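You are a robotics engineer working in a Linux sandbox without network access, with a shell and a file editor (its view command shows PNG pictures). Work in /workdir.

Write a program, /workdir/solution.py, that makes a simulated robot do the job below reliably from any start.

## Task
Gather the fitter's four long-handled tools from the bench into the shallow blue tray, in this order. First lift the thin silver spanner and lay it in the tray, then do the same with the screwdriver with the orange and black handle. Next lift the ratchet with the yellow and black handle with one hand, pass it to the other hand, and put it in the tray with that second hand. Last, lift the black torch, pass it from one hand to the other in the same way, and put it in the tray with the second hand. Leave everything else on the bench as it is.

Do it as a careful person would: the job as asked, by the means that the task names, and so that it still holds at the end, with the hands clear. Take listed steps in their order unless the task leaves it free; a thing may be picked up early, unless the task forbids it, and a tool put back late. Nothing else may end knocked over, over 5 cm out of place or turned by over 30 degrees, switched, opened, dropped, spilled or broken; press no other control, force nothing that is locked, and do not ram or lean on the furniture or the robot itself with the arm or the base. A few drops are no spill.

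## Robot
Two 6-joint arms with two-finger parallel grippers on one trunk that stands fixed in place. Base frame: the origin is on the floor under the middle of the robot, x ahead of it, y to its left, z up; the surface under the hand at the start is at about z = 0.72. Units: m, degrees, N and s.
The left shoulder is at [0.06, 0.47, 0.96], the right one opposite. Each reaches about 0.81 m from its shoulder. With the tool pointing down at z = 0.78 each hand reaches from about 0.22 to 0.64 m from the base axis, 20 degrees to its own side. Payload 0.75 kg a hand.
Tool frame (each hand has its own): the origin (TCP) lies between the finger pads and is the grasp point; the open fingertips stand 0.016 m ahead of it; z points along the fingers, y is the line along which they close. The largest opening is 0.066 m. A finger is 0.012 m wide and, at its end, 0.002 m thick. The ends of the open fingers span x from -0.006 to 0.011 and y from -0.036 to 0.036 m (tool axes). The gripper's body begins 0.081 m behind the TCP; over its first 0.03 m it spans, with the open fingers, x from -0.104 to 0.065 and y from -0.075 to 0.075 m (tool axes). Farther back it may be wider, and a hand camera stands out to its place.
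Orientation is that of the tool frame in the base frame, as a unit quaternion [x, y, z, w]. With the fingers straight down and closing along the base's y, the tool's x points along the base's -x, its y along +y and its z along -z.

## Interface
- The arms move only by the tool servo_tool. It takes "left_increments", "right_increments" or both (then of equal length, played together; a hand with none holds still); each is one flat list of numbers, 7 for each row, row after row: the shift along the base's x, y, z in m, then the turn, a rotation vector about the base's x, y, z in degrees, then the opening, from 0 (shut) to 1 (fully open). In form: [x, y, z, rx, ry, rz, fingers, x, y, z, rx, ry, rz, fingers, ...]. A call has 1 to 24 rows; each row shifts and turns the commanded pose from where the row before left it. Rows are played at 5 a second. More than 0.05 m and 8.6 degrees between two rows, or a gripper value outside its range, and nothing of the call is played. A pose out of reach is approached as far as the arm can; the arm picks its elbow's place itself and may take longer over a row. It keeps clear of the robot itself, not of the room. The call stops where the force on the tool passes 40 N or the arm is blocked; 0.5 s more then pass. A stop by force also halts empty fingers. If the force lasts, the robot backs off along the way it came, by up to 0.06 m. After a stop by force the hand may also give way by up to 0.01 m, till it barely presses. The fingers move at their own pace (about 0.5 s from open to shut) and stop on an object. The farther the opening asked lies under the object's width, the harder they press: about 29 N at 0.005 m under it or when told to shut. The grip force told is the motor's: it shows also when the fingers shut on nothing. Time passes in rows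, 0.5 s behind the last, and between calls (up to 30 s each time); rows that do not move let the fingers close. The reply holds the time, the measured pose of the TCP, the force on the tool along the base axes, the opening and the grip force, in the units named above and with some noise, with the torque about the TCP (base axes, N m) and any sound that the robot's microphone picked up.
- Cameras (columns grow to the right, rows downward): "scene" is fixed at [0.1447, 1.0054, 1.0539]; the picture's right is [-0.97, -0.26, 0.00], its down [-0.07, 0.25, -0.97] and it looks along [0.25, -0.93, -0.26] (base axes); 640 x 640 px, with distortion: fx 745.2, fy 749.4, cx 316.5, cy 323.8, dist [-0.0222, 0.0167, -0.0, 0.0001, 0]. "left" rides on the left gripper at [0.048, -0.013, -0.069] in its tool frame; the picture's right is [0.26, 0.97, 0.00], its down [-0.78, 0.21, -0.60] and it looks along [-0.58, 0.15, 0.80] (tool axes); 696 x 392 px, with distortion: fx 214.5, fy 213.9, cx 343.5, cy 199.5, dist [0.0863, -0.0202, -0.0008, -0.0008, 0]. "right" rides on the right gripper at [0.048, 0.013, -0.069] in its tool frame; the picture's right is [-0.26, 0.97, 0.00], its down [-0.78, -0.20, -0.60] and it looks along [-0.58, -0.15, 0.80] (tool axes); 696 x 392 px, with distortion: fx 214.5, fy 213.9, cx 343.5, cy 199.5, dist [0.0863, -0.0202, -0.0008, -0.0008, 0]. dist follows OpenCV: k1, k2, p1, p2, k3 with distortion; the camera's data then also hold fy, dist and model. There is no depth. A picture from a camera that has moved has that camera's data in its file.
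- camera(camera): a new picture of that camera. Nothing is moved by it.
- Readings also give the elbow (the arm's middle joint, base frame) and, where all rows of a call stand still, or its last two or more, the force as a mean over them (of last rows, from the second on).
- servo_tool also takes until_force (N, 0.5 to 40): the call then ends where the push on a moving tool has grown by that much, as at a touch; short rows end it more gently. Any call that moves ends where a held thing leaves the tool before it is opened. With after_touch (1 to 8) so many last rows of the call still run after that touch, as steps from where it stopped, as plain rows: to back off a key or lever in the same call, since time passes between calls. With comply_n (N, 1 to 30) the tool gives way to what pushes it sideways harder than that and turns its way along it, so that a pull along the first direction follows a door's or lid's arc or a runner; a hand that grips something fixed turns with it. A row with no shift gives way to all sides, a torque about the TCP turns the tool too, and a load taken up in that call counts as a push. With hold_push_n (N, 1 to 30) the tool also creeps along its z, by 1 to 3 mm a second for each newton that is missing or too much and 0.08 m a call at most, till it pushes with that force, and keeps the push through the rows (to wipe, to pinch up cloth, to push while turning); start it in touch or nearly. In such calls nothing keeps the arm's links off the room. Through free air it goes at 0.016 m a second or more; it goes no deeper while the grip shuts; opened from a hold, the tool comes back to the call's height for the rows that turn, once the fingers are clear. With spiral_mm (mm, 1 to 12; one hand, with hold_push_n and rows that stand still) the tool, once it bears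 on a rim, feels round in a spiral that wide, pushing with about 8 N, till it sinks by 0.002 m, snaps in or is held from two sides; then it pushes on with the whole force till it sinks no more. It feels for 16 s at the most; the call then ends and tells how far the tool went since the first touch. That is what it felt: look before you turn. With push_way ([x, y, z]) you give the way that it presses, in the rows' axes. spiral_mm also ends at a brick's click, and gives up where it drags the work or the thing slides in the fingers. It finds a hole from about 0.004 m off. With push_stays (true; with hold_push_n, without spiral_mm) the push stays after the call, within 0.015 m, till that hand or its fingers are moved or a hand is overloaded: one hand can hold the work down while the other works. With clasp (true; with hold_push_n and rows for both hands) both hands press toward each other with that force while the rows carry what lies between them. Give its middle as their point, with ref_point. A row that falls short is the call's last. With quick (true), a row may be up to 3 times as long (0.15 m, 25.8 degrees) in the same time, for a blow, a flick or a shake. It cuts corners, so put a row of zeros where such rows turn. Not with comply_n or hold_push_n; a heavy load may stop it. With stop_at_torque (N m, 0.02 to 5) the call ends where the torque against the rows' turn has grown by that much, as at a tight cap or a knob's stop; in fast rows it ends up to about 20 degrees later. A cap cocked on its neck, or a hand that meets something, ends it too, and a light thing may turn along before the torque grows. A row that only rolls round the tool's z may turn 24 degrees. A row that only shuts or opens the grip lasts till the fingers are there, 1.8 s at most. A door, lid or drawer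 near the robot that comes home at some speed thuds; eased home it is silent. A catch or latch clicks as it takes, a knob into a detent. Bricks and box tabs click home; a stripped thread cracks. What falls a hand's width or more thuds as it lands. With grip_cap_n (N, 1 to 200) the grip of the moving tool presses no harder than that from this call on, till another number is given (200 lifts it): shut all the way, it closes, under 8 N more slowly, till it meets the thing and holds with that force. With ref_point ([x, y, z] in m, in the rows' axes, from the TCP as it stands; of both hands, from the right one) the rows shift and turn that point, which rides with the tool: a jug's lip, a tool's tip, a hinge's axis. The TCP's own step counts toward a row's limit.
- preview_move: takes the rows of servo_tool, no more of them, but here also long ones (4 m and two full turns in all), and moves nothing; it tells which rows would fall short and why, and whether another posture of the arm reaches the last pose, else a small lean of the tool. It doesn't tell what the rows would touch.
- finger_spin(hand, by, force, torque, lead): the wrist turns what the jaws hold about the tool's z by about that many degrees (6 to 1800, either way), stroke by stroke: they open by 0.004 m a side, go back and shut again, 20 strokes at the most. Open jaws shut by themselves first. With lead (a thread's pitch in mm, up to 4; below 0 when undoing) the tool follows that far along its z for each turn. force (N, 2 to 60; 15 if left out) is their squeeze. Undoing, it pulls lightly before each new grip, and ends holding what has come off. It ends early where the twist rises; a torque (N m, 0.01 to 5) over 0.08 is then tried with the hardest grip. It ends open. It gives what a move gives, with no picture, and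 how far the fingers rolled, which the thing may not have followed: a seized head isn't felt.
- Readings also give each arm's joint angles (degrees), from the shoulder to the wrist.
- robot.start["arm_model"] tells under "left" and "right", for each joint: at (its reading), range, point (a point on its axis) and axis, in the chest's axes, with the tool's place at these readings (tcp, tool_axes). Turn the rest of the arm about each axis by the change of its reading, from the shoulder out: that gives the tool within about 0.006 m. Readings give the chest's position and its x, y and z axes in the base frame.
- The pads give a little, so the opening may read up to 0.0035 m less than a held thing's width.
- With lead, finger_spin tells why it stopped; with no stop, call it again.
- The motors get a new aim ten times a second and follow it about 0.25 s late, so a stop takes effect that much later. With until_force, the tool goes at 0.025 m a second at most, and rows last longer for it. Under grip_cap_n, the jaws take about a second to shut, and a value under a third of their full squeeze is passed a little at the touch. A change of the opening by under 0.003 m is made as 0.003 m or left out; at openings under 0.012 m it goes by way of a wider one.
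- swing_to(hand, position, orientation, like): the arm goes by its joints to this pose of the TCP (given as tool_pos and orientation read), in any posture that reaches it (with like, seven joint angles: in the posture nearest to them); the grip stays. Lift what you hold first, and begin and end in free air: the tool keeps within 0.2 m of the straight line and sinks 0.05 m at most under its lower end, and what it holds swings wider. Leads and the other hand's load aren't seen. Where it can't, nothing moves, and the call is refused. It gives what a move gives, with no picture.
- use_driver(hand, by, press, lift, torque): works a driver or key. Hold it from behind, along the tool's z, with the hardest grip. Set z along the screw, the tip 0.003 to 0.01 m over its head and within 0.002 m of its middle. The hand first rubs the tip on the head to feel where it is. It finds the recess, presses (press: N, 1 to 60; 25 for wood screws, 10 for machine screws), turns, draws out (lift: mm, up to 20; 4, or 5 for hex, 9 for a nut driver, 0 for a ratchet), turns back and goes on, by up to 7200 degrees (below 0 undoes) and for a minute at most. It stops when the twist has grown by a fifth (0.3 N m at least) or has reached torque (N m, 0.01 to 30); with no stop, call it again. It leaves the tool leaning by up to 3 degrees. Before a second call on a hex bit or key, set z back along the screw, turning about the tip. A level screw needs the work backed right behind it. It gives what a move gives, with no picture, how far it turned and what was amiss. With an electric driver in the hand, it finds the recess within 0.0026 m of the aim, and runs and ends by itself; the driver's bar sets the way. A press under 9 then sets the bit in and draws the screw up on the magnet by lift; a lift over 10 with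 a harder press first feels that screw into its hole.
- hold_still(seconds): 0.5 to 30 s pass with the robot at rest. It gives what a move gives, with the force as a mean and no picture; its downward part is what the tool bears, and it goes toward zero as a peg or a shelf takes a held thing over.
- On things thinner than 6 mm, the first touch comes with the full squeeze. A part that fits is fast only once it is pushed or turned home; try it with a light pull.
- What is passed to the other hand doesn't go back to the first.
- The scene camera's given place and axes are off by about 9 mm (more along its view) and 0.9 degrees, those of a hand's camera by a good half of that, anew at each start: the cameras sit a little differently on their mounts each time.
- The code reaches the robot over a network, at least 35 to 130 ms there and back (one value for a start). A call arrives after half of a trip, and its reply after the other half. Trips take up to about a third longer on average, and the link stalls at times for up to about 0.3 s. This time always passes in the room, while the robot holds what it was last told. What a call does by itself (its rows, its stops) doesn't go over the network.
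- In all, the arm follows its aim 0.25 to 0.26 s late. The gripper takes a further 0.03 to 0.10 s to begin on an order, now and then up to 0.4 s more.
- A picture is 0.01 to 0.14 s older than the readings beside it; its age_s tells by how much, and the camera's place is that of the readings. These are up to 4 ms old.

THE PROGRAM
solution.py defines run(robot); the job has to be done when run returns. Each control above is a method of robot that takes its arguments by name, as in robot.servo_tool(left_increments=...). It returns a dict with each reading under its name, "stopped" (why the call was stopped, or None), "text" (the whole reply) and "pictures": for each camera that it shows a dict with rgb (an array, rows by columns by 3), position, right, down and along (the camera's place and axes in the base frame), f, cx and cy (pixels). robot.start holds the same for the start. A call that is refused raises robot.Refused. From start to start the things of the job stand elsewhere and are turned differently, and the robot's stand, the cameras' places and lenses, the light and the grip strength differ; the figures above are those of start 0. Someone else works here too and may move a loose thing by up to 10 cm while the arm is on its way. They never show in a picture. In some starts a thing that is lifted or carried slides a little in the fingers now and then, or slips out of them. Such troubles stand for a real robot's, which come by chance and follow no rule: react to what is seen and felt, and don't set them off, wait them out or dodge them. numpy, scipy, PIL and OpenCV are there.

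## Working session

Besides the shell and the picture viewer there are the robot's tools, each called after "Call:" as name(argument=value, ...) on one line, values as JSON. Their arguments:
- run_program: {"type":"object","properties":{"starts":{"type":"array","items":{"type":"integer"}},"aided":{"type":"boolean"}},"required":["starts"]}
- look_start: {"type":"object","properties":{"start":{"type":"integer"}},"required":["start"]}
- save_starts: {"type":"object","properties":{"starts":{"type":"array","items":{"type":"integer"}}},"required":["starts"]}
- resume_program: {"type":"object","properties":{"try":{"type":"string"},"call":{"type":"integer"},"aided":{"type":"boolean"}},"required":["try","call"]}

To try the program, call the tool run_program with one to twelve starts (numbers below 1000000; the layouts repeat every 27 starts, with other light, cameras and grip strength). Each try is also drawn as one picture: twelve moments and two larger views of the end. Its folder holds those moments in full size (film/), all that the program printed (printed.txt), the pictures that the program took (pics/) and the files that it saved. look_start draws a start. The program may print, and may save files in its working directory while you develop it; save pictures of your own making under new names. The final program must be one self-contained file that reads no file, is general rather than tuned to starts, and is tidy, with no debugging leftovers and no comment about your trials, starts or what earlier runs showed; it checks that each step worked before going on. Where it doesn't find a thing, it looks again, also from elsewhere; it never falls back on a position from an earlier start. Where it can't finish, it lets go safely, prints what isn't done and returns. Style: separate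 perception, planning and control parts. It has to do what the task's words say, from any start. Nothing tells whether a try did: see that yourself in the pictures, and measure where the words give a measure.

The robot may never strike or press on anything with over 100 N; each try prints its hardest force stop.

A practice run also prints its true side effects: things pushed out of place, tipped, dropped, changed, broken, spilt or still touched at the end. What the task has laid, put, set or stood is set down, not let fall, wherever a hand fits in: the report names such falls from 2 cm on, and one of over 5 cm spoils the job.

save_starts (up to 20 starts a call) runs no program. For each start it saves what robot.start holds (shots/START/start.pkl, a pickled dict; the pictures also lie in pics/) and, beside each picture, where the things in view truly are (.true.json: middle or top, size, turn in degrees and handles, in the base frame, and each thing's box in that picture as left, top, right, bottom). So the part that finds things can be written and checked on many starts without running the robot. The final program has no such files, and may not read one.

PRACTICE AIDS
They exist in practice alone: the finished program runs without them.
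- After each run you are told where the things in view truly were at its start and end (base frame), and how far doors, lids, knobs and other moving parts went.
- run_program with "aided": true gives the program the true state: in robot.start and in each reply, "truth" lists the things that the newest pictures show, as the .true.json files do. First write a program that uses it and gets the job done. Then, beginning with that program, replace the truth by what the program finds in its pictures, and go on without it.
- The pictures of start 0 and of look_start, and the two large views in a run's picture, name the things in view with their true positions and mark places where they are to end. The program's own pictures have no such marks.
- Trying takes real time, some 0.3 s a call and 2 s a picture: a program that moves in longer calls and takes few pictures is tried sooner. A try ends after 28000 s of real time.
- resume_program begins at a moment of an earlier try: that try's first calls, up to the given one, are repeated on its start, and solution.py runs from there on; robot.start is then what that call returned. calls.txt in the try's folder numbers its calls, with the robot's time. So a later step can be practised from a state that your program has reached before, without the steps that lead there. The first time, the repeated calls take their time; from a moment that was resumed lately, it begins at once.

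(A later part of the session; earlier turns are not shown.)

```bash
cd /workdir; cat src/10_base.py src/20_shapes.py
```

```text
"""Gather the spanner, screwdriver, ratchet and torch into the blue tray.

The arms' readings are off by constant joint offsets, so the program first calibrates both
arms and their cameras against the fingertips and the tray.  It then fetches the tools one
by one, looking again before every grasp, pass and set-down and checking each afterwards.

Parts: geometry, known shapes, perception, planning, control, the job.
Lengths are in metres and angles in radians; poses are in the base frame unless named otherwise.
"""
import copy
import itertools
from dataclasses import dataclass, replace
from functools import cached_property, lru_cache

import cv2
import numpy as np
from scipy import ndimage, optimize
from scipy.spatial.transform import Rotation


# ======================================================================================
# Geometry
# ======================================================================================

DEG = np.pi / 180
UP = np.array([0.0, 0.0, 1.0])
HANDS = ("left", "right")
SIDE = {"left": 1, "right": -1}
OTHER = {"left": "right", "right": "left"}
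DOWNWARD = np.diag([-1.0, 1.0, -1.0])


def rot_x(angle):
    c, s = np.cos(angle), np.sin(angle)
    return np.array([[1, 0, 0], [0, c, -s], [0, s, c]])


def rot_y(angle):
    c, s = np.cos(angle), np.sin(angle)
    return np.array([[c, 0, s], [0, 1, 0], [-s, 0, c]])


def rot_z(angle):
    c, s = np.cos(angle), np.sin(angle)
    return np.array([[c, -s, 0], [s, c, 0], [0, 0, 1]])


def rotation(vector):
    return cv2.Rodrigues(np.array(vector, float))[0]


def rotation_vector(matrix):
    skew = (matrix - matrix.T)[[2, 0, 1], [1, 2, 0]] / 2
    sine = np.linalg.norm(skew)
    return skew * np.arctan2(sine, (np.trace(matrix) - 1) / 2) / max(sine, 1e-12)


def quaternion_matrix(quaternion):
    x, y, z, w = np.array(quaternion) / np.linalg.norm(quaternion)
    cross = np.array([[0, -z, y], [z, 0, -x], [-y, x, 0]])
    return np.eye(3) + 2 * w * cross + 2 * cross @ cross


def unit(vectors):
    return vectors / np.maximum(np.linalg.norm(vectors, axis=-1, keepdims=True), 1e-12)


def ramp(value, zero, one):
    return np.clip((value - zero) / (one - zero), 0, 1)


def lattice(*axes):
    return np.stack(np.meshgrid(*axes, indexing="ij"), -1)


class Pose:
    """A rigid placement: position p and axes R (as columns)."""

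    def __init__(self, p=(0, 0, 0), R=None):
        self.p = np.array(p, float)
        self.R = np.eye(3) if R is None else np.array(R, float)

    def __matmul__(self, other):
        return Pose(self.p + self.R @ other.p, self.R @ other.R)

    def inv(self):
        return Pose(-self.R.T @ self.p, self.R.T)

    def apply(self, points):
        return np.asarray(points) @ self.R.T + self.p

    def local(self, points):
        return (np.asarray(points) - self.p) @ self.R

    def shifted(self, shift):
        return Pose(self.p + shift, self.R)

    def nudged(self, step):
        """Shifted by step[:3] and turned in place by the rotation vector step[3:]."""
        return Pose(self.p + step[:3], rotation(step[3:]) @ self.R)

    def step_to(self, other):
        return np.r_[other.p - self.p, rotation_vector(other.R @ self.R.T)]

    def gap(self, other):
        """Distance and angle to another pose."""
        step = self.step_to(other)
        return np.linalg.norm(step[:3]), np.linalg.norm(step[3:])

    @property
    def yaw(self):
        return np.arctan2(self.R[1, 0], self.R[0, 0])


SHOULDER = {hand: np.array([0.06, 0.47 * SIDE[hand], 0.96]) for hand in HANDS}
UPPER_ARM, FOREARM, WRIST_TO_TCP, ELBOW_CRANK = 0.3059, 0.300, 0.1997, 11.31 * DEG
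FLANGE = np.array([[0.0, 0, 1], [0, 1, 0], [-1, 0, 0]])
JOINT_RANGE = np.array([[-175, 175], [-104, 70], [11, 178], [-175, 175], [0, 126],
                        [-175, 175]]) * DEG


def joints_of(hand, reading):
    """The six moving joints of a reading, with the same senses for both arms."""
    joints = np.array(reading[hand + "_joint angles"])[[0, 1, 3, 4, 5, 6]] * DEG
    return joints * [-1, 1, 1, -1, 1, -1] if hand == "left" else joints


def forward(hand, q):
    waist = rot_z(q[0])
    elbow = SHOULDER[hand] + waist @ rot_y(q[1] + ELBOW_CRANK)[:, 2] * UPPER_ARM
    forearm = waist @ rot_y(q[1] + q[2] - np.pi / 2)
    axes = forearm @ rot_x(q[3]) @ rot_y(q[4]) @ rot_x(q[5]) @ FLANGE
    return Pose(elbow + forearm[:, 0] * FOREARM + axes[:, 2] * WRIST_TO_TCP, axes)


def stretch(hand, pose):
    """Distance from the shoulder to the wrist."""
    return np.linalg.norm(pose.p - pose.R[:, 2] * WRIST_TO_TCP - SHOULDER[hand])


def inverse(hand, pose):
    """Joints for a pose, elbow up; for a pose out of reach, those of the nearest one."""
    wrist = pose.p - pose.R[:, 2] * WRIST_TO_TCP - SHOULDER[hand]
    d = np.clip(np.linalg.norm(wrist), 0.05, UPPER_ARM + FOREARM - 1e-4)
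    rise = np.arccos((UPPER_ARM**2 + d * d - FOREARM**2) / (2 * UPPER_ARM * d))
    bend = np.arccos((d * d - UPPER_ARM**2 - FOREARM**2) / (2 * UPPER_ARM * FOREARM))
    waist = np.arctan2(wrist[1], wrist[0])
    shoulder = np.arctan2(np.hypot(wrist[0], wrist[1]), wrist[2]) - rise - ELBOW_CRANK
    elbow = bend + ELBOW_CRANK
    m = (rot_z(waist) @ rot_y(shoulder + elbow - np.pi / 2)).T @ pose.R @ FLANGE.T
    return np.array([waist, shoulder, elbow, np.arctan2(m[1, 0], -m[2, 0]),
                     np.arccos(np.clip(m[0, 0], -1, 1)), np.arctan2(m[0, 1], m[0, 2])])
# ======================================================================================
# Known shapes
# ======================================================================================

BENCH = 0.72
WORK_ZONE = ((0.14, 0.72), (-0.68, 0.82))
TRAY_HALF = np.array([0.13, 0.075])
TRAY_RIM, TRAY_FLOOR, TRAY_WALL, TRAY_CORNER = 0.022, 0.002, 0.003, 0.008
FULL_OPENING = 0.066
FINGERTIP = 0.016
HAND_BOXES = np.array([[[-0.028, -0.075, -0.125], [0.028, 0.075, -0.081]],
                       [[-0.104, -0.03, -0.135], [0.0, 0.03, -0.081]],
                       [[0.0, -0.03, -0.11], [0.065, 0.03, -0.062]],
                       [[-0.045, -0.045, -0.26], [0.045, 0.045, -0.11]]])
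HAND_CORNERS = np.concatenate([lattice(*box.T).reshape(-1, 3) for box in HAND_BOXES])
HAND_BODY = np.array([[0, -0.05, -0.105, 0.035], [0, 0.05, -0.105, 0.035], [0, 0, -0.11, 0.045],
                      [0.04, 0, -0.087, 0.034], [-0.075, 0, -0.108, 0.037], [0, 0, -0.16, 0.05],
                      [0, 0, -0.21, 0.05]])
NO_BALLS = np.zeros((0, 4))
TRUNK = np.concatenate(
    [lattice([x], np.arange(-0.6, 0.61, 0.04), [z], [0.05]).reshape(-1, 4)
     for x, z in ((0.145, 0.74), (0.145, 0.8), (0.08, 0.8))]
    + [lattice([0.06], [-0.47, 0.47], [0.86, 0.94, 1.02], [0.095]).reshape(-1, 4)])


@dataclass(frozen=True)
class Tool:
    """A long thing.  Its frame: x along it towards the working end, z up when it lies."""
    name: str
    outline: tuple      # (x, half width) along it
    bands: tuple        # (from x, to x, look)
    height: float       # of its axis above what it lies on, at x = 0
    slope: float        # of its axis when it lies
    balance: float      # x at which one hand alone holds it best
    grip_range: tuple   # between these x it can be held
    pass_grips: tuple   # x of the giving and of the taking hand; empty if it can't be passed
    must_pass: bool = False
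    flat: bool = False

    def half_width(self, x):
        return np.interp(x, *zip(*self.outline))

    def half_height(self, x):
        width = self.half_width(x)
        if self.flat:
            return np.minimum(width, self.height)
        return np.minimum(width, self.height + self.slope * np.asarray(x))

    def can_be_held_at(self, x):
        return self.grip_range[0] <= x <= self.grip_range[1]

    @property
    def half_length(self):
        return self.outline[-1][0]

    def lying(self, x, y, yaw, support=BENCH):
        return Pose([x, y, support + self.height], rot_z(yaw) @ rot_y(-self.slope))

    def spine(self, spacing=0.01):
        """Points along the axis, in the tool's frame."""
        x = np.linspace(-1, 1, int(2 * self.half_length / spacing) + 1) * self.half_length
        return np.c_[x, 0 * x, 0 * x]

    def ends(self, pose):
        return pose.apply(np.outer([-1, 1], [self.half_length, 0, 0]))

    def balls(self, pose):
        """Its bulk at a pose, as rows of x, y, z and radius."""
        spine = self.spine()
        return np.c_[pose.apply(spine), self.half_height(spine[:, 0])]


SPANNER = Tool(
    "spanner",
    outline=((-0.087, 0.003), (-0.083, 0.009), (-0.076, 0.011), (-0.069, 0.009),
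             (-0.062, 0.0066), (0.0, 0.006), (0.045, 0.0066), (0.06, 0.008), (0.066, 0.012),
             (0.074, 0.0146), (0.082, 0.013), (0.087, 0.008)),
    bands=((-0.087, -0.03, "steel"), (-0.03, 0.03, "steel"), (0.03, 0.087, "steel")),
    height=0.004, slope=0.0, balance=0.003, grip_range=(-0.04, 0.04), pass_grips=(), flat=True)
SCREWDRIVER = Tool(
    "screwdriver",
    outline=((-0.102, 0.005), (-0.1, 0.01), (-0.096, 0.0145), (-0.088, 0.017), (-0.078, 0.017),
             (-0.05, 0.016), (-0.033, 0.0135), (-0.023, 0.0118), (-0.007, 0.0132),
             (-0.001, 0.01), (0.001, 0.003), (0.095, 0.003), (0.102, 0.001)),
    bands=((-0.102, -0.08, "orange"), (-0.08, -0.023, "dark"), (-0.023, 0.0, "orange"),
           (0.001, 0.102, "steel")),
    height=0.012, slope=-0.04, balance=-0.045, grip_range=(-0.085, -0.006),
    pass_grips=(-0.064, -0.028))
RATCHET = Tool(
    "ratchet",
    outline=((-0.0995, 0.004), (-0.097, 0.009), (-0.093, 0.0128), (-0.084, 0.015),
             (-0.05, 0.014), (-0.035, 0.0127), (-0.021, 0.0108), (0.0, 0.0113), (0.005, 0.009),
             (0.0065, 0.0052), (0.05, 0.0056), (0.066, 0.0075), (0.072, 0.013), (0.083, 0.0165),
             (0.094, 0.0125), (0.0995, 0.004)),
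    bands=((-0.0995, -0.079, "yellow"), (-0.079, -0.021, "dark"), (-0.021, 0.005, "yellow"),
           (0.0065, 0.0995, "steel")),
    height=0.012, slope=0.0, balance=0.043, grip_range=(0.015, 0.062),
    pass_grips=(0.02, 0.05), must_pass=True)
TORCH = Tool(
    "torch",
    outline=((-0.0835, 0.013), (-0.08, 0.0142), (0.02, 0.0142), (0.043, 0.022),
             (0.0835, 0.022)),
    bands=((-0.0835, -0.03, "dark"), (-0.03, 0.025, "dark"), (0.025, 0.0835, "dark")),
    height=0.0193, slope=0.06, balance=-0.005, grip_range=(-0.045, 0.02),
    pass_grips=(0.012, -0.021), must_pass=True)
TOOLS = (SPANNER, SCREWDRIVER, RATCHET, TORCH)


def finger_planes(opening, side, margin):
    """Normals and offsets of the half-spaces that enclose one finger, in the hand's frame."""
    inner = opening / 2
    planes = np.array([
        (0, -side, 0, -inner), (0, side, 0, inner + 0.03), (0, 0, 1, FINGERTIP),
        (0, 0, -1, 0.09), (1, 0, 0, 0.033), (-1, 0, 0, 0.029),
        (1, 0, 0.42, 0.0075 + 0.42 * FINGERTIP), (-1, 0, 0.42, 0.003 + 0.42 * FINGERTIP),
        (0, side, 0.45, inner + 0.002 + 0.45 * FINGERTIP)])
    return planes[:, :3], planes[:, 3] + margin


def hand_balls(pose, opening):
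    """A hand's bulk, as rows of x, y, z and radius."""
    back = np.arange(0.005, 0.09, 0.006)
    radius = np.minimum(0.0048 + 0.39 * back, 0.03)
    fingers = [np.c_[0.002 + 0 * back, side * opening / 2 + 0 * back, FINGERTIP - back, radius]
               for side in (-1, 1)]
    balls = np.r_[fingers[0], fingers[1], HAND_BODY]
    return np.c_[pose.apply(balls[:, :3]), balls[:, 3]]


def padded(balls, margin):
    return balls + [0, 0, 0, margin]


def fingertip_edges(opening, side):
    """The three outline edges of a fingertip that its hand's camera sees, as rows of points."""
    inner = side * (opening / 2 + 0.0005)
    back = np.linspace(0.002, 0.016, 8)[:, None]
    near, far = np.array([0.0078, inner, FINGERTIP]), np.array([-0.003, inner, FINGERTIP])
    return (near + [0, side * 0.001, 0] + back * [0.21, side * 0.44, -1],
            near + (far - near) * np.linspace(0.2, 0.8, 8)[:, None],
            far + back * [-0.19, 0, -1])


def tray_distance(points, inset=0.0):
    """Signed distance of points (in the tray's frame) from its outline; inside is negative."""
    beyond = np.abs(points[..., :2]) - (TRAY_HALF - inset - TRAY_CORNER)
    return (np.linalg.norm(np.maximum(beyond, 0), axis=-1) + np.minimum(beyond.max(-1), 0)
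            - TRAY_CORNER)


def tray_balls(tray):
    """The tray's rim, as rows of x, y, z and radius."""
    x, y = TRAY_HALF - TRAY_WALL / 2
    rim = np.r_[lattice(np.linspace(-x, x, 27), [-y, y], [TRAY_RIM - 0.003]).reshape(-1, 3),
                lattice([-x, x], np.linspace(-y, y, 16), [TRAY_RIM - 0.003]).reshape(-1, 3)]
    return np.c_[tray.apply(rim), np.full(len(rim), 0.003)]
```

```bash
cd /workdir; cat src/30_perception.py
```

```text
# ======================================================================================
# Perception
# ======================================================================================

class ArmModel:
    """How one arm and its camera truly stand, given what their readings say."""

    def __init__(self, hand, start):
        self.hand = hand
        told = start["arm_model"][hand]
        chest = Pose(start["chest position"], np.transpose(start["chest axes"]))
        tcp = chest @ Pose(told["tcp"], np.transpose(told["tool_axes"]))
        self.told_mount = tcp.inv() @ camera_pose(start["pictures"][hand])
        self.mount = self.shifted_mount = self.told_mount
        self.offsets = np.zeros(6)
        self.white = None

    def true_pose(self, joints, told):
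        return forward(self.hand, joints + self.offsets) @ forward(self.hand, joints).inv() @ told

    def told_pose(self, true):
        joints = inverse(self.hand, true)
        return forward(self.hand, joints - self.offsets) @ forward(self.hand, joints).inv() @ true


def camera_pose(picture):
    u, _, v = np.linalg.svd(np.transpose([picture["right"], picture["down"], picture["along"]]))
    return Pose(picture["position"], u @ v)


@dataclass(frozen=True)
class Lens:
    focal: tuple
    centre: tuple
    distortion: tuple
    size: tuple

    @classmethod
    def of(cls, picture):
        return cls((picture["f"], picture.get("fy", picture["f"])), (picture["cx"], picture["cy"]),
                   tuple(picture.get("dist", np.zeros(5))), picture["rgb"].shape[1::-1])

    def project(self, points):
        """Pixels of points given in the camera's frame; far off the picture if out of view."""
        flat = points[..., :2] / np.maximum(points[..., 2:], 1e-4)
        x, y = flat[..., 0], flat[..., 1]
        r2 = np.minimum(x * x + y * y, 3.2)
        k1, k2, p1, p2, k3 = self.distortion
        radial = 1 + r2 * (k1 + r2 * (k2 + r2 * k3))
        flat = np.clip(flat, -4, 4)
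        x, y = flat[..., 0], flat[..., 1]
        bent = np.stack([x * radial + 2 * p1 * x * y + p2 * (r2 + 2 * x * x),
                         y * radial + 2 * p2 * x * y + p1 * (r2 + 2 * y * y)], -1)
        return np.where(points[..., 2:] > 1e-3, bent * self.focal + self.centre, -1000.0)

    def rays(self, pixels):
        (fx, fy), (cx, cy) = self.focal, self.centre
        flat = cv2.undistortPointsIter(
            np.array(pixels, float).reshape(-1, 1, 2),
            np.array([[fx, 0, cx], [0, fy, cy], [0, 0, 1]]), np.array(self.distortion),
            None, None, (cv2.TERM_CRITERIA_COUNT, 12, 0)).reshape(np.shape(pixels))
        return np.concatenate([flat, np.ones_like(flat[..., :1])], -1)

    @cached_property
    def all_rays(self):
        pixels = lattice(np.arange(self.size[1]), np.arange(self.size[0]))[..., ::-1]
        return self.rays(pixels).astype(np.float32)


@lru_cache(maxsize=None)
def shared(lens):
    """One object for equal lenses, so that their rays are worked out once."""
    return lens


def sample(image, pixels, outside=np.nan):
    """Bilinear values of an image at an array of pixels."""
    flat = pixels.reshape(-1, 2).astype(np.float32)
    padded = np.pad(flat, ((0, -len(flat) % 1024), (0, 0))).reshape(-1, 1024, 2)
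    values = cv2.remap(image, padded, None, cv2.INTER_LINEAR, borderValue=float(outside))
    return values.ravel()[:len(flat)].reshape(pixels.shape[:-1])


def blur(image, sigma):
    return cv2.GaussianBlur(image, (0, 0), sigma)


def grow(mask, radius):
    disc = cv2.getStructuringElement(cv2.MORPH_ELLIPSE, (2 * radius + 1,) * 2)
    return cv2.dilate(mask.astype(np.uint8), disc) > 0


def in_work_zone(points):
    (x0, x1), (y0, y1) = WORK_ZONE
    x, y = points[..., 0], points[..., 1]
    return (x > x0) & (x < x1) & (y > y0) & (y < y1)


class View:
    """One picture of a hand's camera, with where it was taken from."""

    def __init__(self, picture, model, joints, opening):
        self.rgb = picture["rgb"]
        self.lens = shared(Lens.of(picture))
        self.model, self.joints, self.opening = model, joints, opening
        self.told_hand = camera_pose(picture) @ model.told_mount.inv()
        self.covered = np.zeros(self.rgb.shape[:2], bool)
        self.masked = {}

    @property
    def hand(self):
        return self.model.true_pose(self.joints, self.told_hand)

    @property
    def camera(self):
        return self.hand @ self.model.mount

    def pixels(self, points):
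        return self.lens.project(self.camera.local(points))

    def ground(self, height):
        """Where each pixel's ray meets the level plane at this height."""
        camera = self.camera
        rays = self.lens.all_rays @ camera.R.T.astype(np.float32)
        return camera.p + rays * ((height - camera.p[2]) / np.minimum(rays[..., 2:], -1e-3))

    def without(self, balls):
        """This view with balls (such as the parts of a known thing) blanked out."""
        rays = unit(self.lens.all_rays[::2, ::2])
        mask = np.zeros(rays.shape[:2], bool)
        for centre, radius in zip(self.camera.local(balls[:, :3]), balls[:, 3]):
            distance = np.linalg.norm(centre)
            limit = np.sqrt(max(1 - (radius / distance)**2, 0))
            mask |= rays @ (centre / distance).astype(np.float32) > limit
        view = copy.copy(self)
        view.covered = self.covered | (cv2.resize(mask.astype(np.uint8), self.lens.size) > 0)
        view.masked = {}
        return view

    @cached_property
    def fingers(self):
        mount = self.model.mount
        rays = self.lens.all_rays[::2, ::2] @ mount.R.T.astype(np.float32)
        mask = np.zeros(rays.shape[:2], bool)
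        for side in (-1, 1):
            normals, offsets = finger_planes(self.opening, side, margin=0.001)
            rate = rays @ normals.T.astype(np.float32)
            reach = (offsets - normals @ mount.p) / np.where(rate == 0, 1e-9, rate)
            enter = np.where(rate < 0, reach, 0).max(-1)
            mask |= enter < np.where(rate >= 0, reach, np.inf).min(-1)
        return grow(cv2.resize(mask.astype(np.uint8), self.lens.size), 2)

    @cached_property
    def colour(self):
        """The picture scaled so that the grey bench is about (1, 1, 1)."""
        smooth = blur(self.rgb.astype(np.float32), 0.8)
        if self.model.white is None:
            pixels = smooth[in_work_zone(self.ground(BENCH)) & ~self.fingers]
            plain = np.ptp(pixels, axis=1) < 0.25 * pixels.max(1)
            self.model.white = np.median(pixels[plain] if plain.sum() > 500 else pixels, axis=0)
        return smooth / self.model.white + 0.02

    @cached_property
    def looks(self):
        """For each kind of surface, how much each pixel looks like it (0 to 1)."""
        red, green, blue = cv2.split(self.colour)
        bright = np.maximum(np.maximum(red, green), blue)
        warm = ramp((red - blue) / (red + blue + 0.15), 0.1, 0.32)
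        hue = (red - green) / np.maximum(red - blue, 0.05)
        tray = (ramp((blue - green) / (blue + green + 0.1), 0.07, 0.17)
                * ramp((green - red) / np.maximum(blue - green, 0.02), 1.0, 0.65))
        log = np.log(bright + 0.1)
        edges = blur(cv2.magnitude(cv2.Sobel(log, -1, 1, 0), cv2.Sobel(log, -1, 0, 1)) / 8, 1.0)
        grain = np.percentile(edges[~self.fingers], 30)
        edges = np.maximum(edges - 1.5 * grain, 0)
        edges = edges / (edges + np.float32(0.02))
        dark = ramp(log, 0.2, -1.1) * (1 - warm) * (1 - tray)
        floor = ramp(blur((2 * green - red - blue) / (red + green + blue), 2), 0.025, 0.06)
        return {"warm": warm, "blue": tray, "dark": dark, "steel": edges * (1 - warm) * (1 - tray),
                "yellow": warm * ramp(hue, 0.5, 0.35), "orange": warm * ramp(hue, 0.42, 0.58),
                "busy": np.max([ramp(edges, 0.2, 0.7), ramp(dark, 0.4, 0.7), warm, floor / 2], 0)}

    @cached_property
    def log_colour(self):
        return cv2.split(np.log(self.colour + 0.1))

    def look(self, kind):
        """One of the looks, with NaN where the fingers or a held tool are in the way."""
        if kind not in self.masked:
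            self.masked[kind] = np.where(self.fingers | self.covered, np.float32("nan"),
                                         self.looks[kind])
        return self.masked[kind]


# ---- Searching the bench from above -----------------------------------------------------

def mosaic(views, kind, points):
    """A look at these points, averaged over the views (nearer ones count more)."""
    total, weight = np.zeros(points.shape[:-1]), np.zeros(points.shape[:-1])
    for view in views:
        values = sample(view.look(kind), view.pixels(points))
        nearness = np.isfinite(values) / ((points - view.camera.p)**2).sum(-1)**2
        total += np.nan_to_num(values) * nearness
        weight += nearness
    return np.where(weight > 0, total / np.maximum(weight, 1e-9), np.nan).astype(np.float32)


def sweep(parts, cell, yaws):
    """Tries a pattern at every cell and yaw; returns each cell's best score and its yaw.

    A part is a map and some points; the score is the product of the maps' means at the points.
    """
    pad = int(max(np.linalg.norm(points[:, :2], axis=1).max() for _, points in parts) / cell) + 2
    rows, columns = parts[0][0].shape
    maps = [np.pad(values, pad, mode="edge") for values, _ in parts]
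    best, best_yaw = np.zeros((rows, columns), np.float32), np.zeros((rows, columns))
    for yaw in yaws:
        score = 1
        for values, (_, points) in zip(maps, parts):
            offsets = np.rint(points[:, :2] @ rot_z(yaw)[:2, :2].T / cell).astype(int) + pad
            score = score * sum(values[i:i + rows, j:j + columns] for i, j in offsets) / len(points)
        best_yaw[score > best] = yaw
        best = np.maximum(best, score)
    return best, best_yaw


def level_grid(zone, cell, height):
    (x0, x1), (y0, y1) = zone
    return lattice(np.arange(x0, x1, cell), np.arange(y0, y1, cell), [height])[:, :, 0]


def zone_around(point, radius):
    return [(middle - radius, middle + radius) for middle in point[:2]]


def find_posts(views):
    """Balls round the tall things on the bench, which are told by their red and yellow parts."""
    cell = 0.02
    maps = [np.where(np.isnan(view.look("warm")), np.float32("nan"),
                     cv2.dilate(view.looks["warm"], np.ones((5, 5)))) for view in views]
    tops = {}
    for height in np.arange(0.06, 0.23, 0.01):
        grid = level_grid(WORK_ZONE, 0.006, BENCH + height)
        votes = np.array([sample(warm, view.pixels(grid)) for warm, view in zip(maps, views)])
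        seen = np.isfinite(votes).sum(0)
        solid = grid[(seen >= 4) & (np.nansum(votes, 0) > 0.62 * seen)]
        tops.update(dict.fromkeys(map(tuple, np.rint(solid[:, :2] / cell)), height))
    return np.array([[i * cell, j * cell, BENCH + height, 0.026] for (i, j), top in tops.items()
                     for height in np.arange(top, 0, -0.025)]).reshape(-1, 4)


# ---- The tray -----------------------------------------------------------------------------

def search_tray(views):
    """The tray's rough pose, or None if too little blue is seen."""
    cell = 0.005
    grid = level_grid(WORK_ZONE, cell, BENCH + TRAY_RIM / 2)
    blue = mosaic(views, "blue", grid)
    inside = lattice(np.linspace(-1, 1, 13), np.linspace(-1, 1, 7)).reshape(-1, 2)
    outside = inside[np.abs(inside).max(1) == 1] * (TRAY_HALF + 0.01)
    score, yaw = sweep([(np.nan_to_num(blue, nan=0.3), inside * (TRAY_HALF - 0.005)),
                        (1 - np.nan_to_num(blue, nan=0.2), outside)],
                       cell, np.arange(0, 180, 4) * DEG)
    best = np.unravel_index(score.argmax(), score.shape)
    return Pose([*grid[best][:2], BENCH], rot_z(yaw[best])) if score[best] > 0.35 else None


def tray_outline(view, tray):
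    """Rays (in the camera's frame) to the outer edge of the blue that lies near the tray."""
    near = tray_distance(tray.local(view.ground(BENCH + TRAY_RIM / 2))) < 0.06
    hidden = view.fingers | view.covered
    mask = ((view.looks["blue"] > 0.5) & near & ~hidden).astype(np.uint8)
    mask = cv2.morphologyEx(mask, cv2.MORPH_OPEN, np.ones((3, 3), np.uint8))
    contours = [c[:, 0] for c in cv2.findContours(mask, cv2.RETR_EXTERNAL, cv2.CHAIN_APPROX_NONE)[0]
                if cv2.contourArea(c) > 120]
    if not contours:
        return np.zeros((0, 3))
    pixels = np.concatenate(contours)
    straight = (view.lens.rays(pixels)[:, :2] * view.lens.focal).astype(np.float32)
    hull = cv2.convexHull(straight)
    outer = np.array([cv2.pointPolygonTest(hull, (float(x), float(y)), True) < 2.5
                      for x, y in straight])
    blocked = grow(np.pad((hidden | ~near)[1:-1, 1:-1], 1, constant_values=True), 4)
    pixels = pixels[outer & ~blocked[pixels[:, 1], pixels[:, 0]]]
    if len(pixels) < 10:
        return np.zeros((0, 3))
    smooth = blur(mask.astype(np.float32), 2)
    normals = -unit(np.stack([cv2.Sobel(smooth, -1, *order)[pixels[:, 1], pixels[:, 0]]
                              for order in ((1, 0), (0, 1))], -1))
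    steps = np.linspace(-3, 3, 25)
    blueness = view.colour[..., 2] - view.colour[..., :2].mean(-1)
    profile = sample(blueness, pixels[:, None] + steps[:, None] * normals[:, None], 0)
    fall = np.maximum(profile[:, :-2] - profile[:, 2:], 0)**3 + 1e-12
    offset = fall @ steps[1:-1] / fall.sum(1)
    return view.lens.rays(pixels + offset[:, None] * normals)


def outline_misfit(rays, camera, tray, focal):
    """By how many pixels rays miss the outline of the tray (rim or foot, whichever shows)."""
    seen_from = tray.inv() @ camera
    rays = rays @ seen_from.R.T
    misses = []
    for height, inset in ((TRAY_RIM, 0.0), (0.0, 0.002)):
        depth = (height - seen_from.p[2]) / np.minimum(rays[:, 2], -0.02)
        misses.append(tray_distance(seen_from.p + depth[:, None] * rays, inset) * focal / depth)
    return np.minimum(*misses)


def robust_fit(misfit, prior):
    """Least squares that sheds outliers step by step; prior holds each unknown's spread."""
    x, weights = np.zeros(len(prior)), 1.0
    for scale in (20, 5, 2, 1, 0.7):
        fit = optimize.least_squares(
            lambda x: np.r_[misfit(x) * weights / max(scale / 2, 1), x / prior], x,
            x_scale=prior, max_nfev=8)
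        x = fit.x
        weights = 1 / (1 + (misfit(x) / (2 * scale))**2)
    jacobian = fit.jac[:-len(prior)]
    return x, jacobian.T @ jacobian, np.abs(misfit(x)) < 1.5


def fit_tray(views, tray):
    """The tray's pose refined from its outline, or None if the outline doesn't settle it."""
    seen = [(tray_outline(view, tray), view.camera, view.lens.focal[0]) for view in views]
    if sum(len(rays) for rays, _, _ in seen) < 80:
        return None

    def placed(x):
        return tray.nudged(np.array([x[0], x[1], 0, 0, 0, x[2]]))

    def misfit(x):
        return np.concatenate([outline_misfit(rays, camera, placed(x), focal) / 2
                               for rays, camera, focal in seen])

    x, _, good = robust_fit(misfit, np.array([0.02, 0.02, 0.2]))
    return placed(x) if good.mean() > 0.5 else None


def tray_sighting(view, tray):
    """The camera's pose in the tray's frame and its weight matrix, or None."""
    rays, camera = tray_outline(view, tray), view.camera
    if len(rays) < 150:
        return None
    x, information, good = robust_fit(
        lambda x: outline_misfit(rays, camera.nudged(x), tray, view.lens.focal[0]),
        np.array([0.03] * 3 + [0.1] * 3))
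    if good.mean() < 0.7:
        return None
    play = np.diag([0.001] * 3 + [0.25 * DEG] * 3)**2
    covariance = np.linalg.inv(information / 4 + np.eye(6)) + play
    return tray.inv() @ camera.nudged(x), np.linalg.cholesky(np.linalg.inv(covariance)).T


# ---- Calibration --------------------------------------------------------------------------

def locate_fingertips(views):
    """Moves the camera's mount so that the fingertips appear where these views show them.

    The views share one opening.  Returns how well the outline matched (0 to 1).
    """
    model, lens = views[0].model, views[0].lens
    brightest = np.max([blur(view.rgb.max(2).astype(np.float32), 0.7) for view in views], axis=0)
    log = np.log(brightest + 8)
    edges = np.array([fingertip_edges(views[0].opening, side) for side in (-1, 1)])

    def contrast(shifts, width):
        pixels = lens.project((edges - model.told_mount.p - shifts[:, None, None, None])
                              @ model.told_mount.R)
        normals = unit(pixels[..., -1:, :] - pixels[..., :1, :])[..., ::-1] * [1, -1]
        outward = pixels.mean(-2, keepdims=True) - pixels.mean((-2, -3), keepdims=True)
        normals *= np.sign((normals * outward).sum(-1, keepdims=True))
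        step = sample(log, pixels + width * normals, 0) - sample(log, pixels - width * normals, 0)
        return np.tanh(step).mean((1, 2, 3))

    shift = np.zeros(3)
    for span, width in ((0.014, 5.0), (0.005, 2.5), (0.002, 1.2), (0.0008, 1.0)):
        shifts = shift + lattice(*[np.linspace(-span, span, 13)] * 3).reshape(-1, 3)
        scores = contrast(shifts, width)
        shift = shifts[np.argsort(scores)[-8:]].mean(0)
    model.mount = model.shifted_mount = model.told_mount.shifted(shift)
    for view in views:
        view.__dict__.pop("fingers", None)
    return contrast(shift[None], 3.0)[0]


def calibrate(models, views, tray):
    """Fits the joint offsets and the cameras' tilts to where the views show the tray.

    Returns the tray's pose and, for each hand, how many of its views agree with the fit.
    """
    sightings = [(view, *seen) for view in views if (seen := tray_sighting(view, tray))]
    spread_of_arm = np.r_[np.array([1.2, 0.9, 0.9, 2.2, 2.2, 2.2, 0.4, 0.4, 0.4]) * DEG,
                          0.0007, 0.0004, 0.0012]
    spread = np.r_[spread_of_arm, spread_of_arm, 0.05, 0.05, 0.2]
    tips = Pose([0.002, 0, FINGERTIP])

    def adopt(x):
        for model, own in zip(models.values(), (x[:12], x[12:24])):
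            model.offsets = own[:6]
            model.mount = tips @ Pose(own[9:], rotation(own[6:9])) @ tips.inv() @ model.shifted_mount
        return tray.nudged(np.array([x[24], x[25], 0, 0, 0, x[26]]))

    def misfits(x):
        placed = adopt(x)
        return np.reshape([weight @ view.camera.step_to(placed @ seen)
                           for view, seen, weight in sightings], (-1, 6))

    x = np.zeros(len(spread))
    for loss, limit in (("linear", np.inf), ("soft_l1", 3.0), ("soft_l1", 3.0)):
        x = optimize.least_squares(lambda x: np.r_[misfits(x).ravel(), x / spread], x,
                                   x_scale=spread, loss=loss, f_scale=2.5, max_nfev=10).x
        sightings = list(itertools.compress(sightings, (misfits(x)**2).mean(1) < limit**2))
    return adopt(x), {hand: sum(view.model.hand == hand for view, _, _ in sightings)
                      for hand in HANDS}
```

```bash
cd /workdir; cat src/40_tools.py
```

```text
# ---- The tools ------------------------------------------------------------------------------

NO_EVIDENCE, PRESENT, CONVINCING = 0.2, 0.27, 0.33
END_WEIGHT = 5


@dataclass
class Sighting:
    """A tool's pose, how well what is in view agrees with it, and how much of it is in view."""
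    pose: Pose
    agreement: float
    seen: float

    @property
    def score(self):
        return (self.agreement - NO_EVIDENCE) * self.seen

    @property
    def convincing(self):
        return self.agreement > CONVINCING and self.seen > 0.4


def contrast(view, kind, inside, outside):
    """How much more like the tool's surface the picture is at inner than at outer pixels."""
    if kind != "steel":
        return np.tanh(2.5 * (sample(view.look(kind), inside) - sample(view.look(kind), outside)))
    steps = [sample(channel, inside) - sample(channel, outside) for channel in view.log_colour]
    plain = 1 - sample(view.look("warm"), inside) - sample(view.looks["blue"], inside) / 2
    return np.tanh(3 * np.abs(steps).max(0)) * plain


def silhouette(tool, x, eye, centres, axes):
    """For many poses: the tool's two sides at each x as seen from the eye, and their normals.

    Also gives the surface's nearest and farthest line.
    """
    along, to_eye = axes[:, None, :, 0], (eye - centres)[:, None]
    across = axes[:, None, :, 1] if tool.flat else unit(np.cross(to_eye, along))
    front = np.cross(along, across)
    front = front * np.sign((to_eye * front).sum(-1, keepdims=True))
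    spine = centres[:, None] + x[:, None] * along
    width = tool.half_width(x)[:, None]
    taper = (tool.half_width(x + 0.0005) - tool.half_width(x - 0.0005))[:, None] / 0.001
    facing = (width + taper * ((eye - spine) * along).sum(-1, keepdims=True)) / (
        to_eye * front).sum(-1, keepdims=True) * (not tool.flat)
    facing = np.clip(facing, -0.95, 0.95)
    radial = facing * front + np.multiply.outer([1, -1], np.sqrt(1 - facing**2) * across)
    depth = front * tool.half_height(x)[:, None]
    return (spine + width * radial, unit(radial - taper * along),
            np.array([spine + depth, spine - depth * (not tool.flat)]))


def evidence(tool, view, centres, axes, span):
    """For many poses: the mean evidence in view, and the share of the tool that is in view.

    The tool's outline is tested with pairs of pixels, span to either side of it.
    """
    x = tool.spine(0.005)[:, 0] * (1 - 0.001 / tool.half_length)
    sides, normals, faces = silhouette(tool, x, view.camera.p, centres, axes)
    sides, beside, faces = view.pixels(np.array([sides, sides + 0.001 * normals, faces]))
    outward = unit(beside - sides)
    half = np.linalg.norm(sides[0] - sides[1], axis=-1, keepdims=True) / 2
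    inside, outside = sides - outward * np.minimum(span, half), sides + outward * span
    values = []
    for start, end, kind in tool.bands:
        own = (x >= start) & (x < end)
        values += list(contrast(view, kind, inside[:, :, own], outside[:, :, own]))
        surface = sample(view.look(kind), faces[0][:, own])
        values += [surface - 0.3] if kind in ("steel", "dark") else [surface] * 3
    for last, kind in ((np.s_[:4], tool.bands[0][2]), (np.s_[:-5:-1], tool.bands[-1][2])):
        rim = np.concatenate(faces[:, :, last], 1)
        onward = unit(rim[:, :1] - rim[:, 3:4])
        tip = np.take_along_axis(rim, (rim * onward).sum(-1, keepdims=True).argmax(1)[:, None], 1)
        values += [contrast(view, kind, tip - span * onward, tip + span * onward)] * END_WEIGHT
    values = np.concatenate(values, 1)
    seen = np.isfinite(values).mean(1)
    return np.nan_to_num(values).mean(1) / np.maximum(seen, 1e-6), seen


def refine(tool, views, pose, doubts):
    """The best match near a pose.

    doubts: how far it may be off along its axis, across it, and in yaw.
    """
    freedoms = np.array([[*pose.R[:, 0], 0, 0, 0], [*unit(np.cross(UP, pose.R[:, 0])), 0, 0, 0],
                         [0, 0, 0, *UP]]) * np.c_[list(doubts)]
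    random = np.random.default_rng(0)

    def poses(amounts):
        steps = amounts @ freedoms
        return pose.p + steps[:, :3], Rotation.from_rotvec(steps[:, 3:]).as_matrix() @ pose.R

    def judge(amounts, span):
        results = np.array([evidence(tool, view, *poses(amounts), span) for view in views])
        seen = results[:, 1].sum(0)
        return (results[:, 0] * results[:, 1]).sum(0) / np.maximum(seen, 1e-6), seen / len(views)

    nearness = 0.1 / min(np.linalg.norm(view.camera.p - pose.p) for view in views)
    mean, spread = np.zeros(len(freedoms)), np.eye(len(freedoms))
    for span in (14, 10, 7, 5, 4, 3, 2.5):
        amounts = random.multivariate_normal(mean, spread, 50 * len(freedoms))
        agreement, seen = judge(amounts, max(span * nearness, 2.0))
        scores = agreement * ramp(seen, 0, 0.4) + 0.05 * seen - 0.003 * (amounts**2).sum(1)
        best = amounts[np.argsort(scores)[-5 * len(freedoms):]]
        mean, spread = best.mean(0), 1.3 * np.cov(best.T) + 0.1 * spread
    agreement, seen = judge(mean[None], max(4 * nearness, 2.5))
    return Sighting(Pose(*(part[0] for part in poses(mean[None]))), agreement[0], seen[0])


def resting(tool, pose, tray, balls):
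    """How a tool at this place comes to rest on the bench, in the tray or across other things."""
    level = tool.lying(*pose.p[:2], pose.yaw)
    x = tool.spine()[:, 0]
    points = level.apply(tool.spine())
    balls = np.r_[balls, tray_balls(tray)]
    room = ((balls[:, 3] + tool.half_height(x)[:, None]).clip(0.012) - 0.005)**2 - (
        (points[:, None, :2] - balls[:, :2])**2).sum(-1)
    lift = np.where(room > 0, balls[:, 2] + np.sqrt(room.clip(0)) - points[:, 2:], 0).max(1)
    lift = np.maximum(lift, TRAY_FLOOR * (tray_distance(tray.local(points)) < 0))
    slopes = np.linspace(-0.4, 0.4, 81)
    heights = (lift - np.outer(slopes, x)).max(1)
    best = np.argmin(heights + slopes * tool.balance)
    return Pose(level.p + UP * heights[best], level.R @ rot_y(-slopes[best]))


def margins(tool):
    """Groups of points round the tool, a finger's width away: its two sides and its two ends."""
    spine = tool.spine(0.02)
    aside = np.outer(tool.half_width(spine[:, 0]) + 0.016, [0, 1, 0])
    end = lattice(tool.half_length + np.array([0.017, 0.026]), [-0.005, 0.005], [0]).reshape(-1, 3)
    return [spine + aside, spine - aside, end, -end]


def candidates(tool, views, zone, count):
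    """The most promising lying poses within a zone of the bench."""
    cell = 0.004
    grid = level_grid(zone, cell, BENCH + tool.height)
    maps = {kind: np.nan_to_num(mosaic(views, kind, grid), nan=0.25) + np.float32(0.05)
            for kind in {"busy", *(band[2] for band in tool.bands)}}
    parts = [(maps[kind], np.c_[np.arange(start + 0.006, end - 0.003, 0.009)] * [1, 0])
             for start, end, kind in tool.bands]
    parts += [(1 - 0.6 * maps["busy"], points) for points in margins(tool)]
    score, yaw = sweep(parts, cell, np.arange(0, 360, 5) * DEG)
    peaks = np.argwhere(score == ndimage.maximum_filter(score, 11))
    peaks = peaks[np.argsort(-score[tuple(peaks.T)])[:count]]
    return [tool.lying(*grid[i, j, :2], yaw[i, j]) for i, j in peaks]


def clearest(tool, views, pose, count):
    """The views that show most of a tool at this pose."""
    def worth(view):
        seen = np.isfinite(sample(view.look("warm"), view.pixels(pose.apply(tool.spine()))))
        return seen.mean()**2 / np.linalg.norm(view.camera.p - pose.p)

    return sorted(views, key=worth)[-count:]


def search_tool(tool, views, zone, expected=None):
    """The best sighting of a lying tool within a zone of the bench, or None."""
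    guesses = candidates(tool, views, zone, 4)
    guesses.append(tool.lying(*guesses[0].p[:2], guesses[0].yaw + np.pi))
    sightings = []
    for guess in guesses + ([expected] if expected else []):
        near = clearest(tool, views, guess, 2)
        sighting = refine(tool, near, guess, (0.006, 0.006, 4 * DEG))
        clutter = mosaic(near, "busy", sighting.pose.apply(np.concatenate(margins(tool))))
        sightings.append((sighting.score - np.nan_to_num(clutter, nan=0.3).mean() / 2
                          + 0.03 * (guess is expected), sighting))
    best = max(sightings, key=lambda pair: pair[0])[1]
    return best if best.convincing else None


def still_there(tool, view, pose):
    """Whether a close view shows the tool where it was."""
    return refine(tool, [view], pose, (0.001, 0.0015, 0.7 * DEG)).agreement > PRESENT


def fit_offered(tool, view, pose, x):
    """The sighting, from above, of a tool held level at x; it may have slid or swung there."""
    grip = Pose(pose.apply([x, 0, 0]))
    guesses = [grip @ Pose(R=rot_z(swing)) @ grip.inv() @ pose
               for swing in np.arange(-60, 61, 15) * DEG]
    best = max((refine(tool, [view], guess, (0.008, 0.008, 5 * DEG)) for guess in guesses),
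               key=lambda sighting: sighting.score)
    return best if best.convincing else None


def lies_in(tray, tool, pose):
    return tray_distance(tray.local(tool.ends(pose)), TRAY_WALL).max() < 0.004
```

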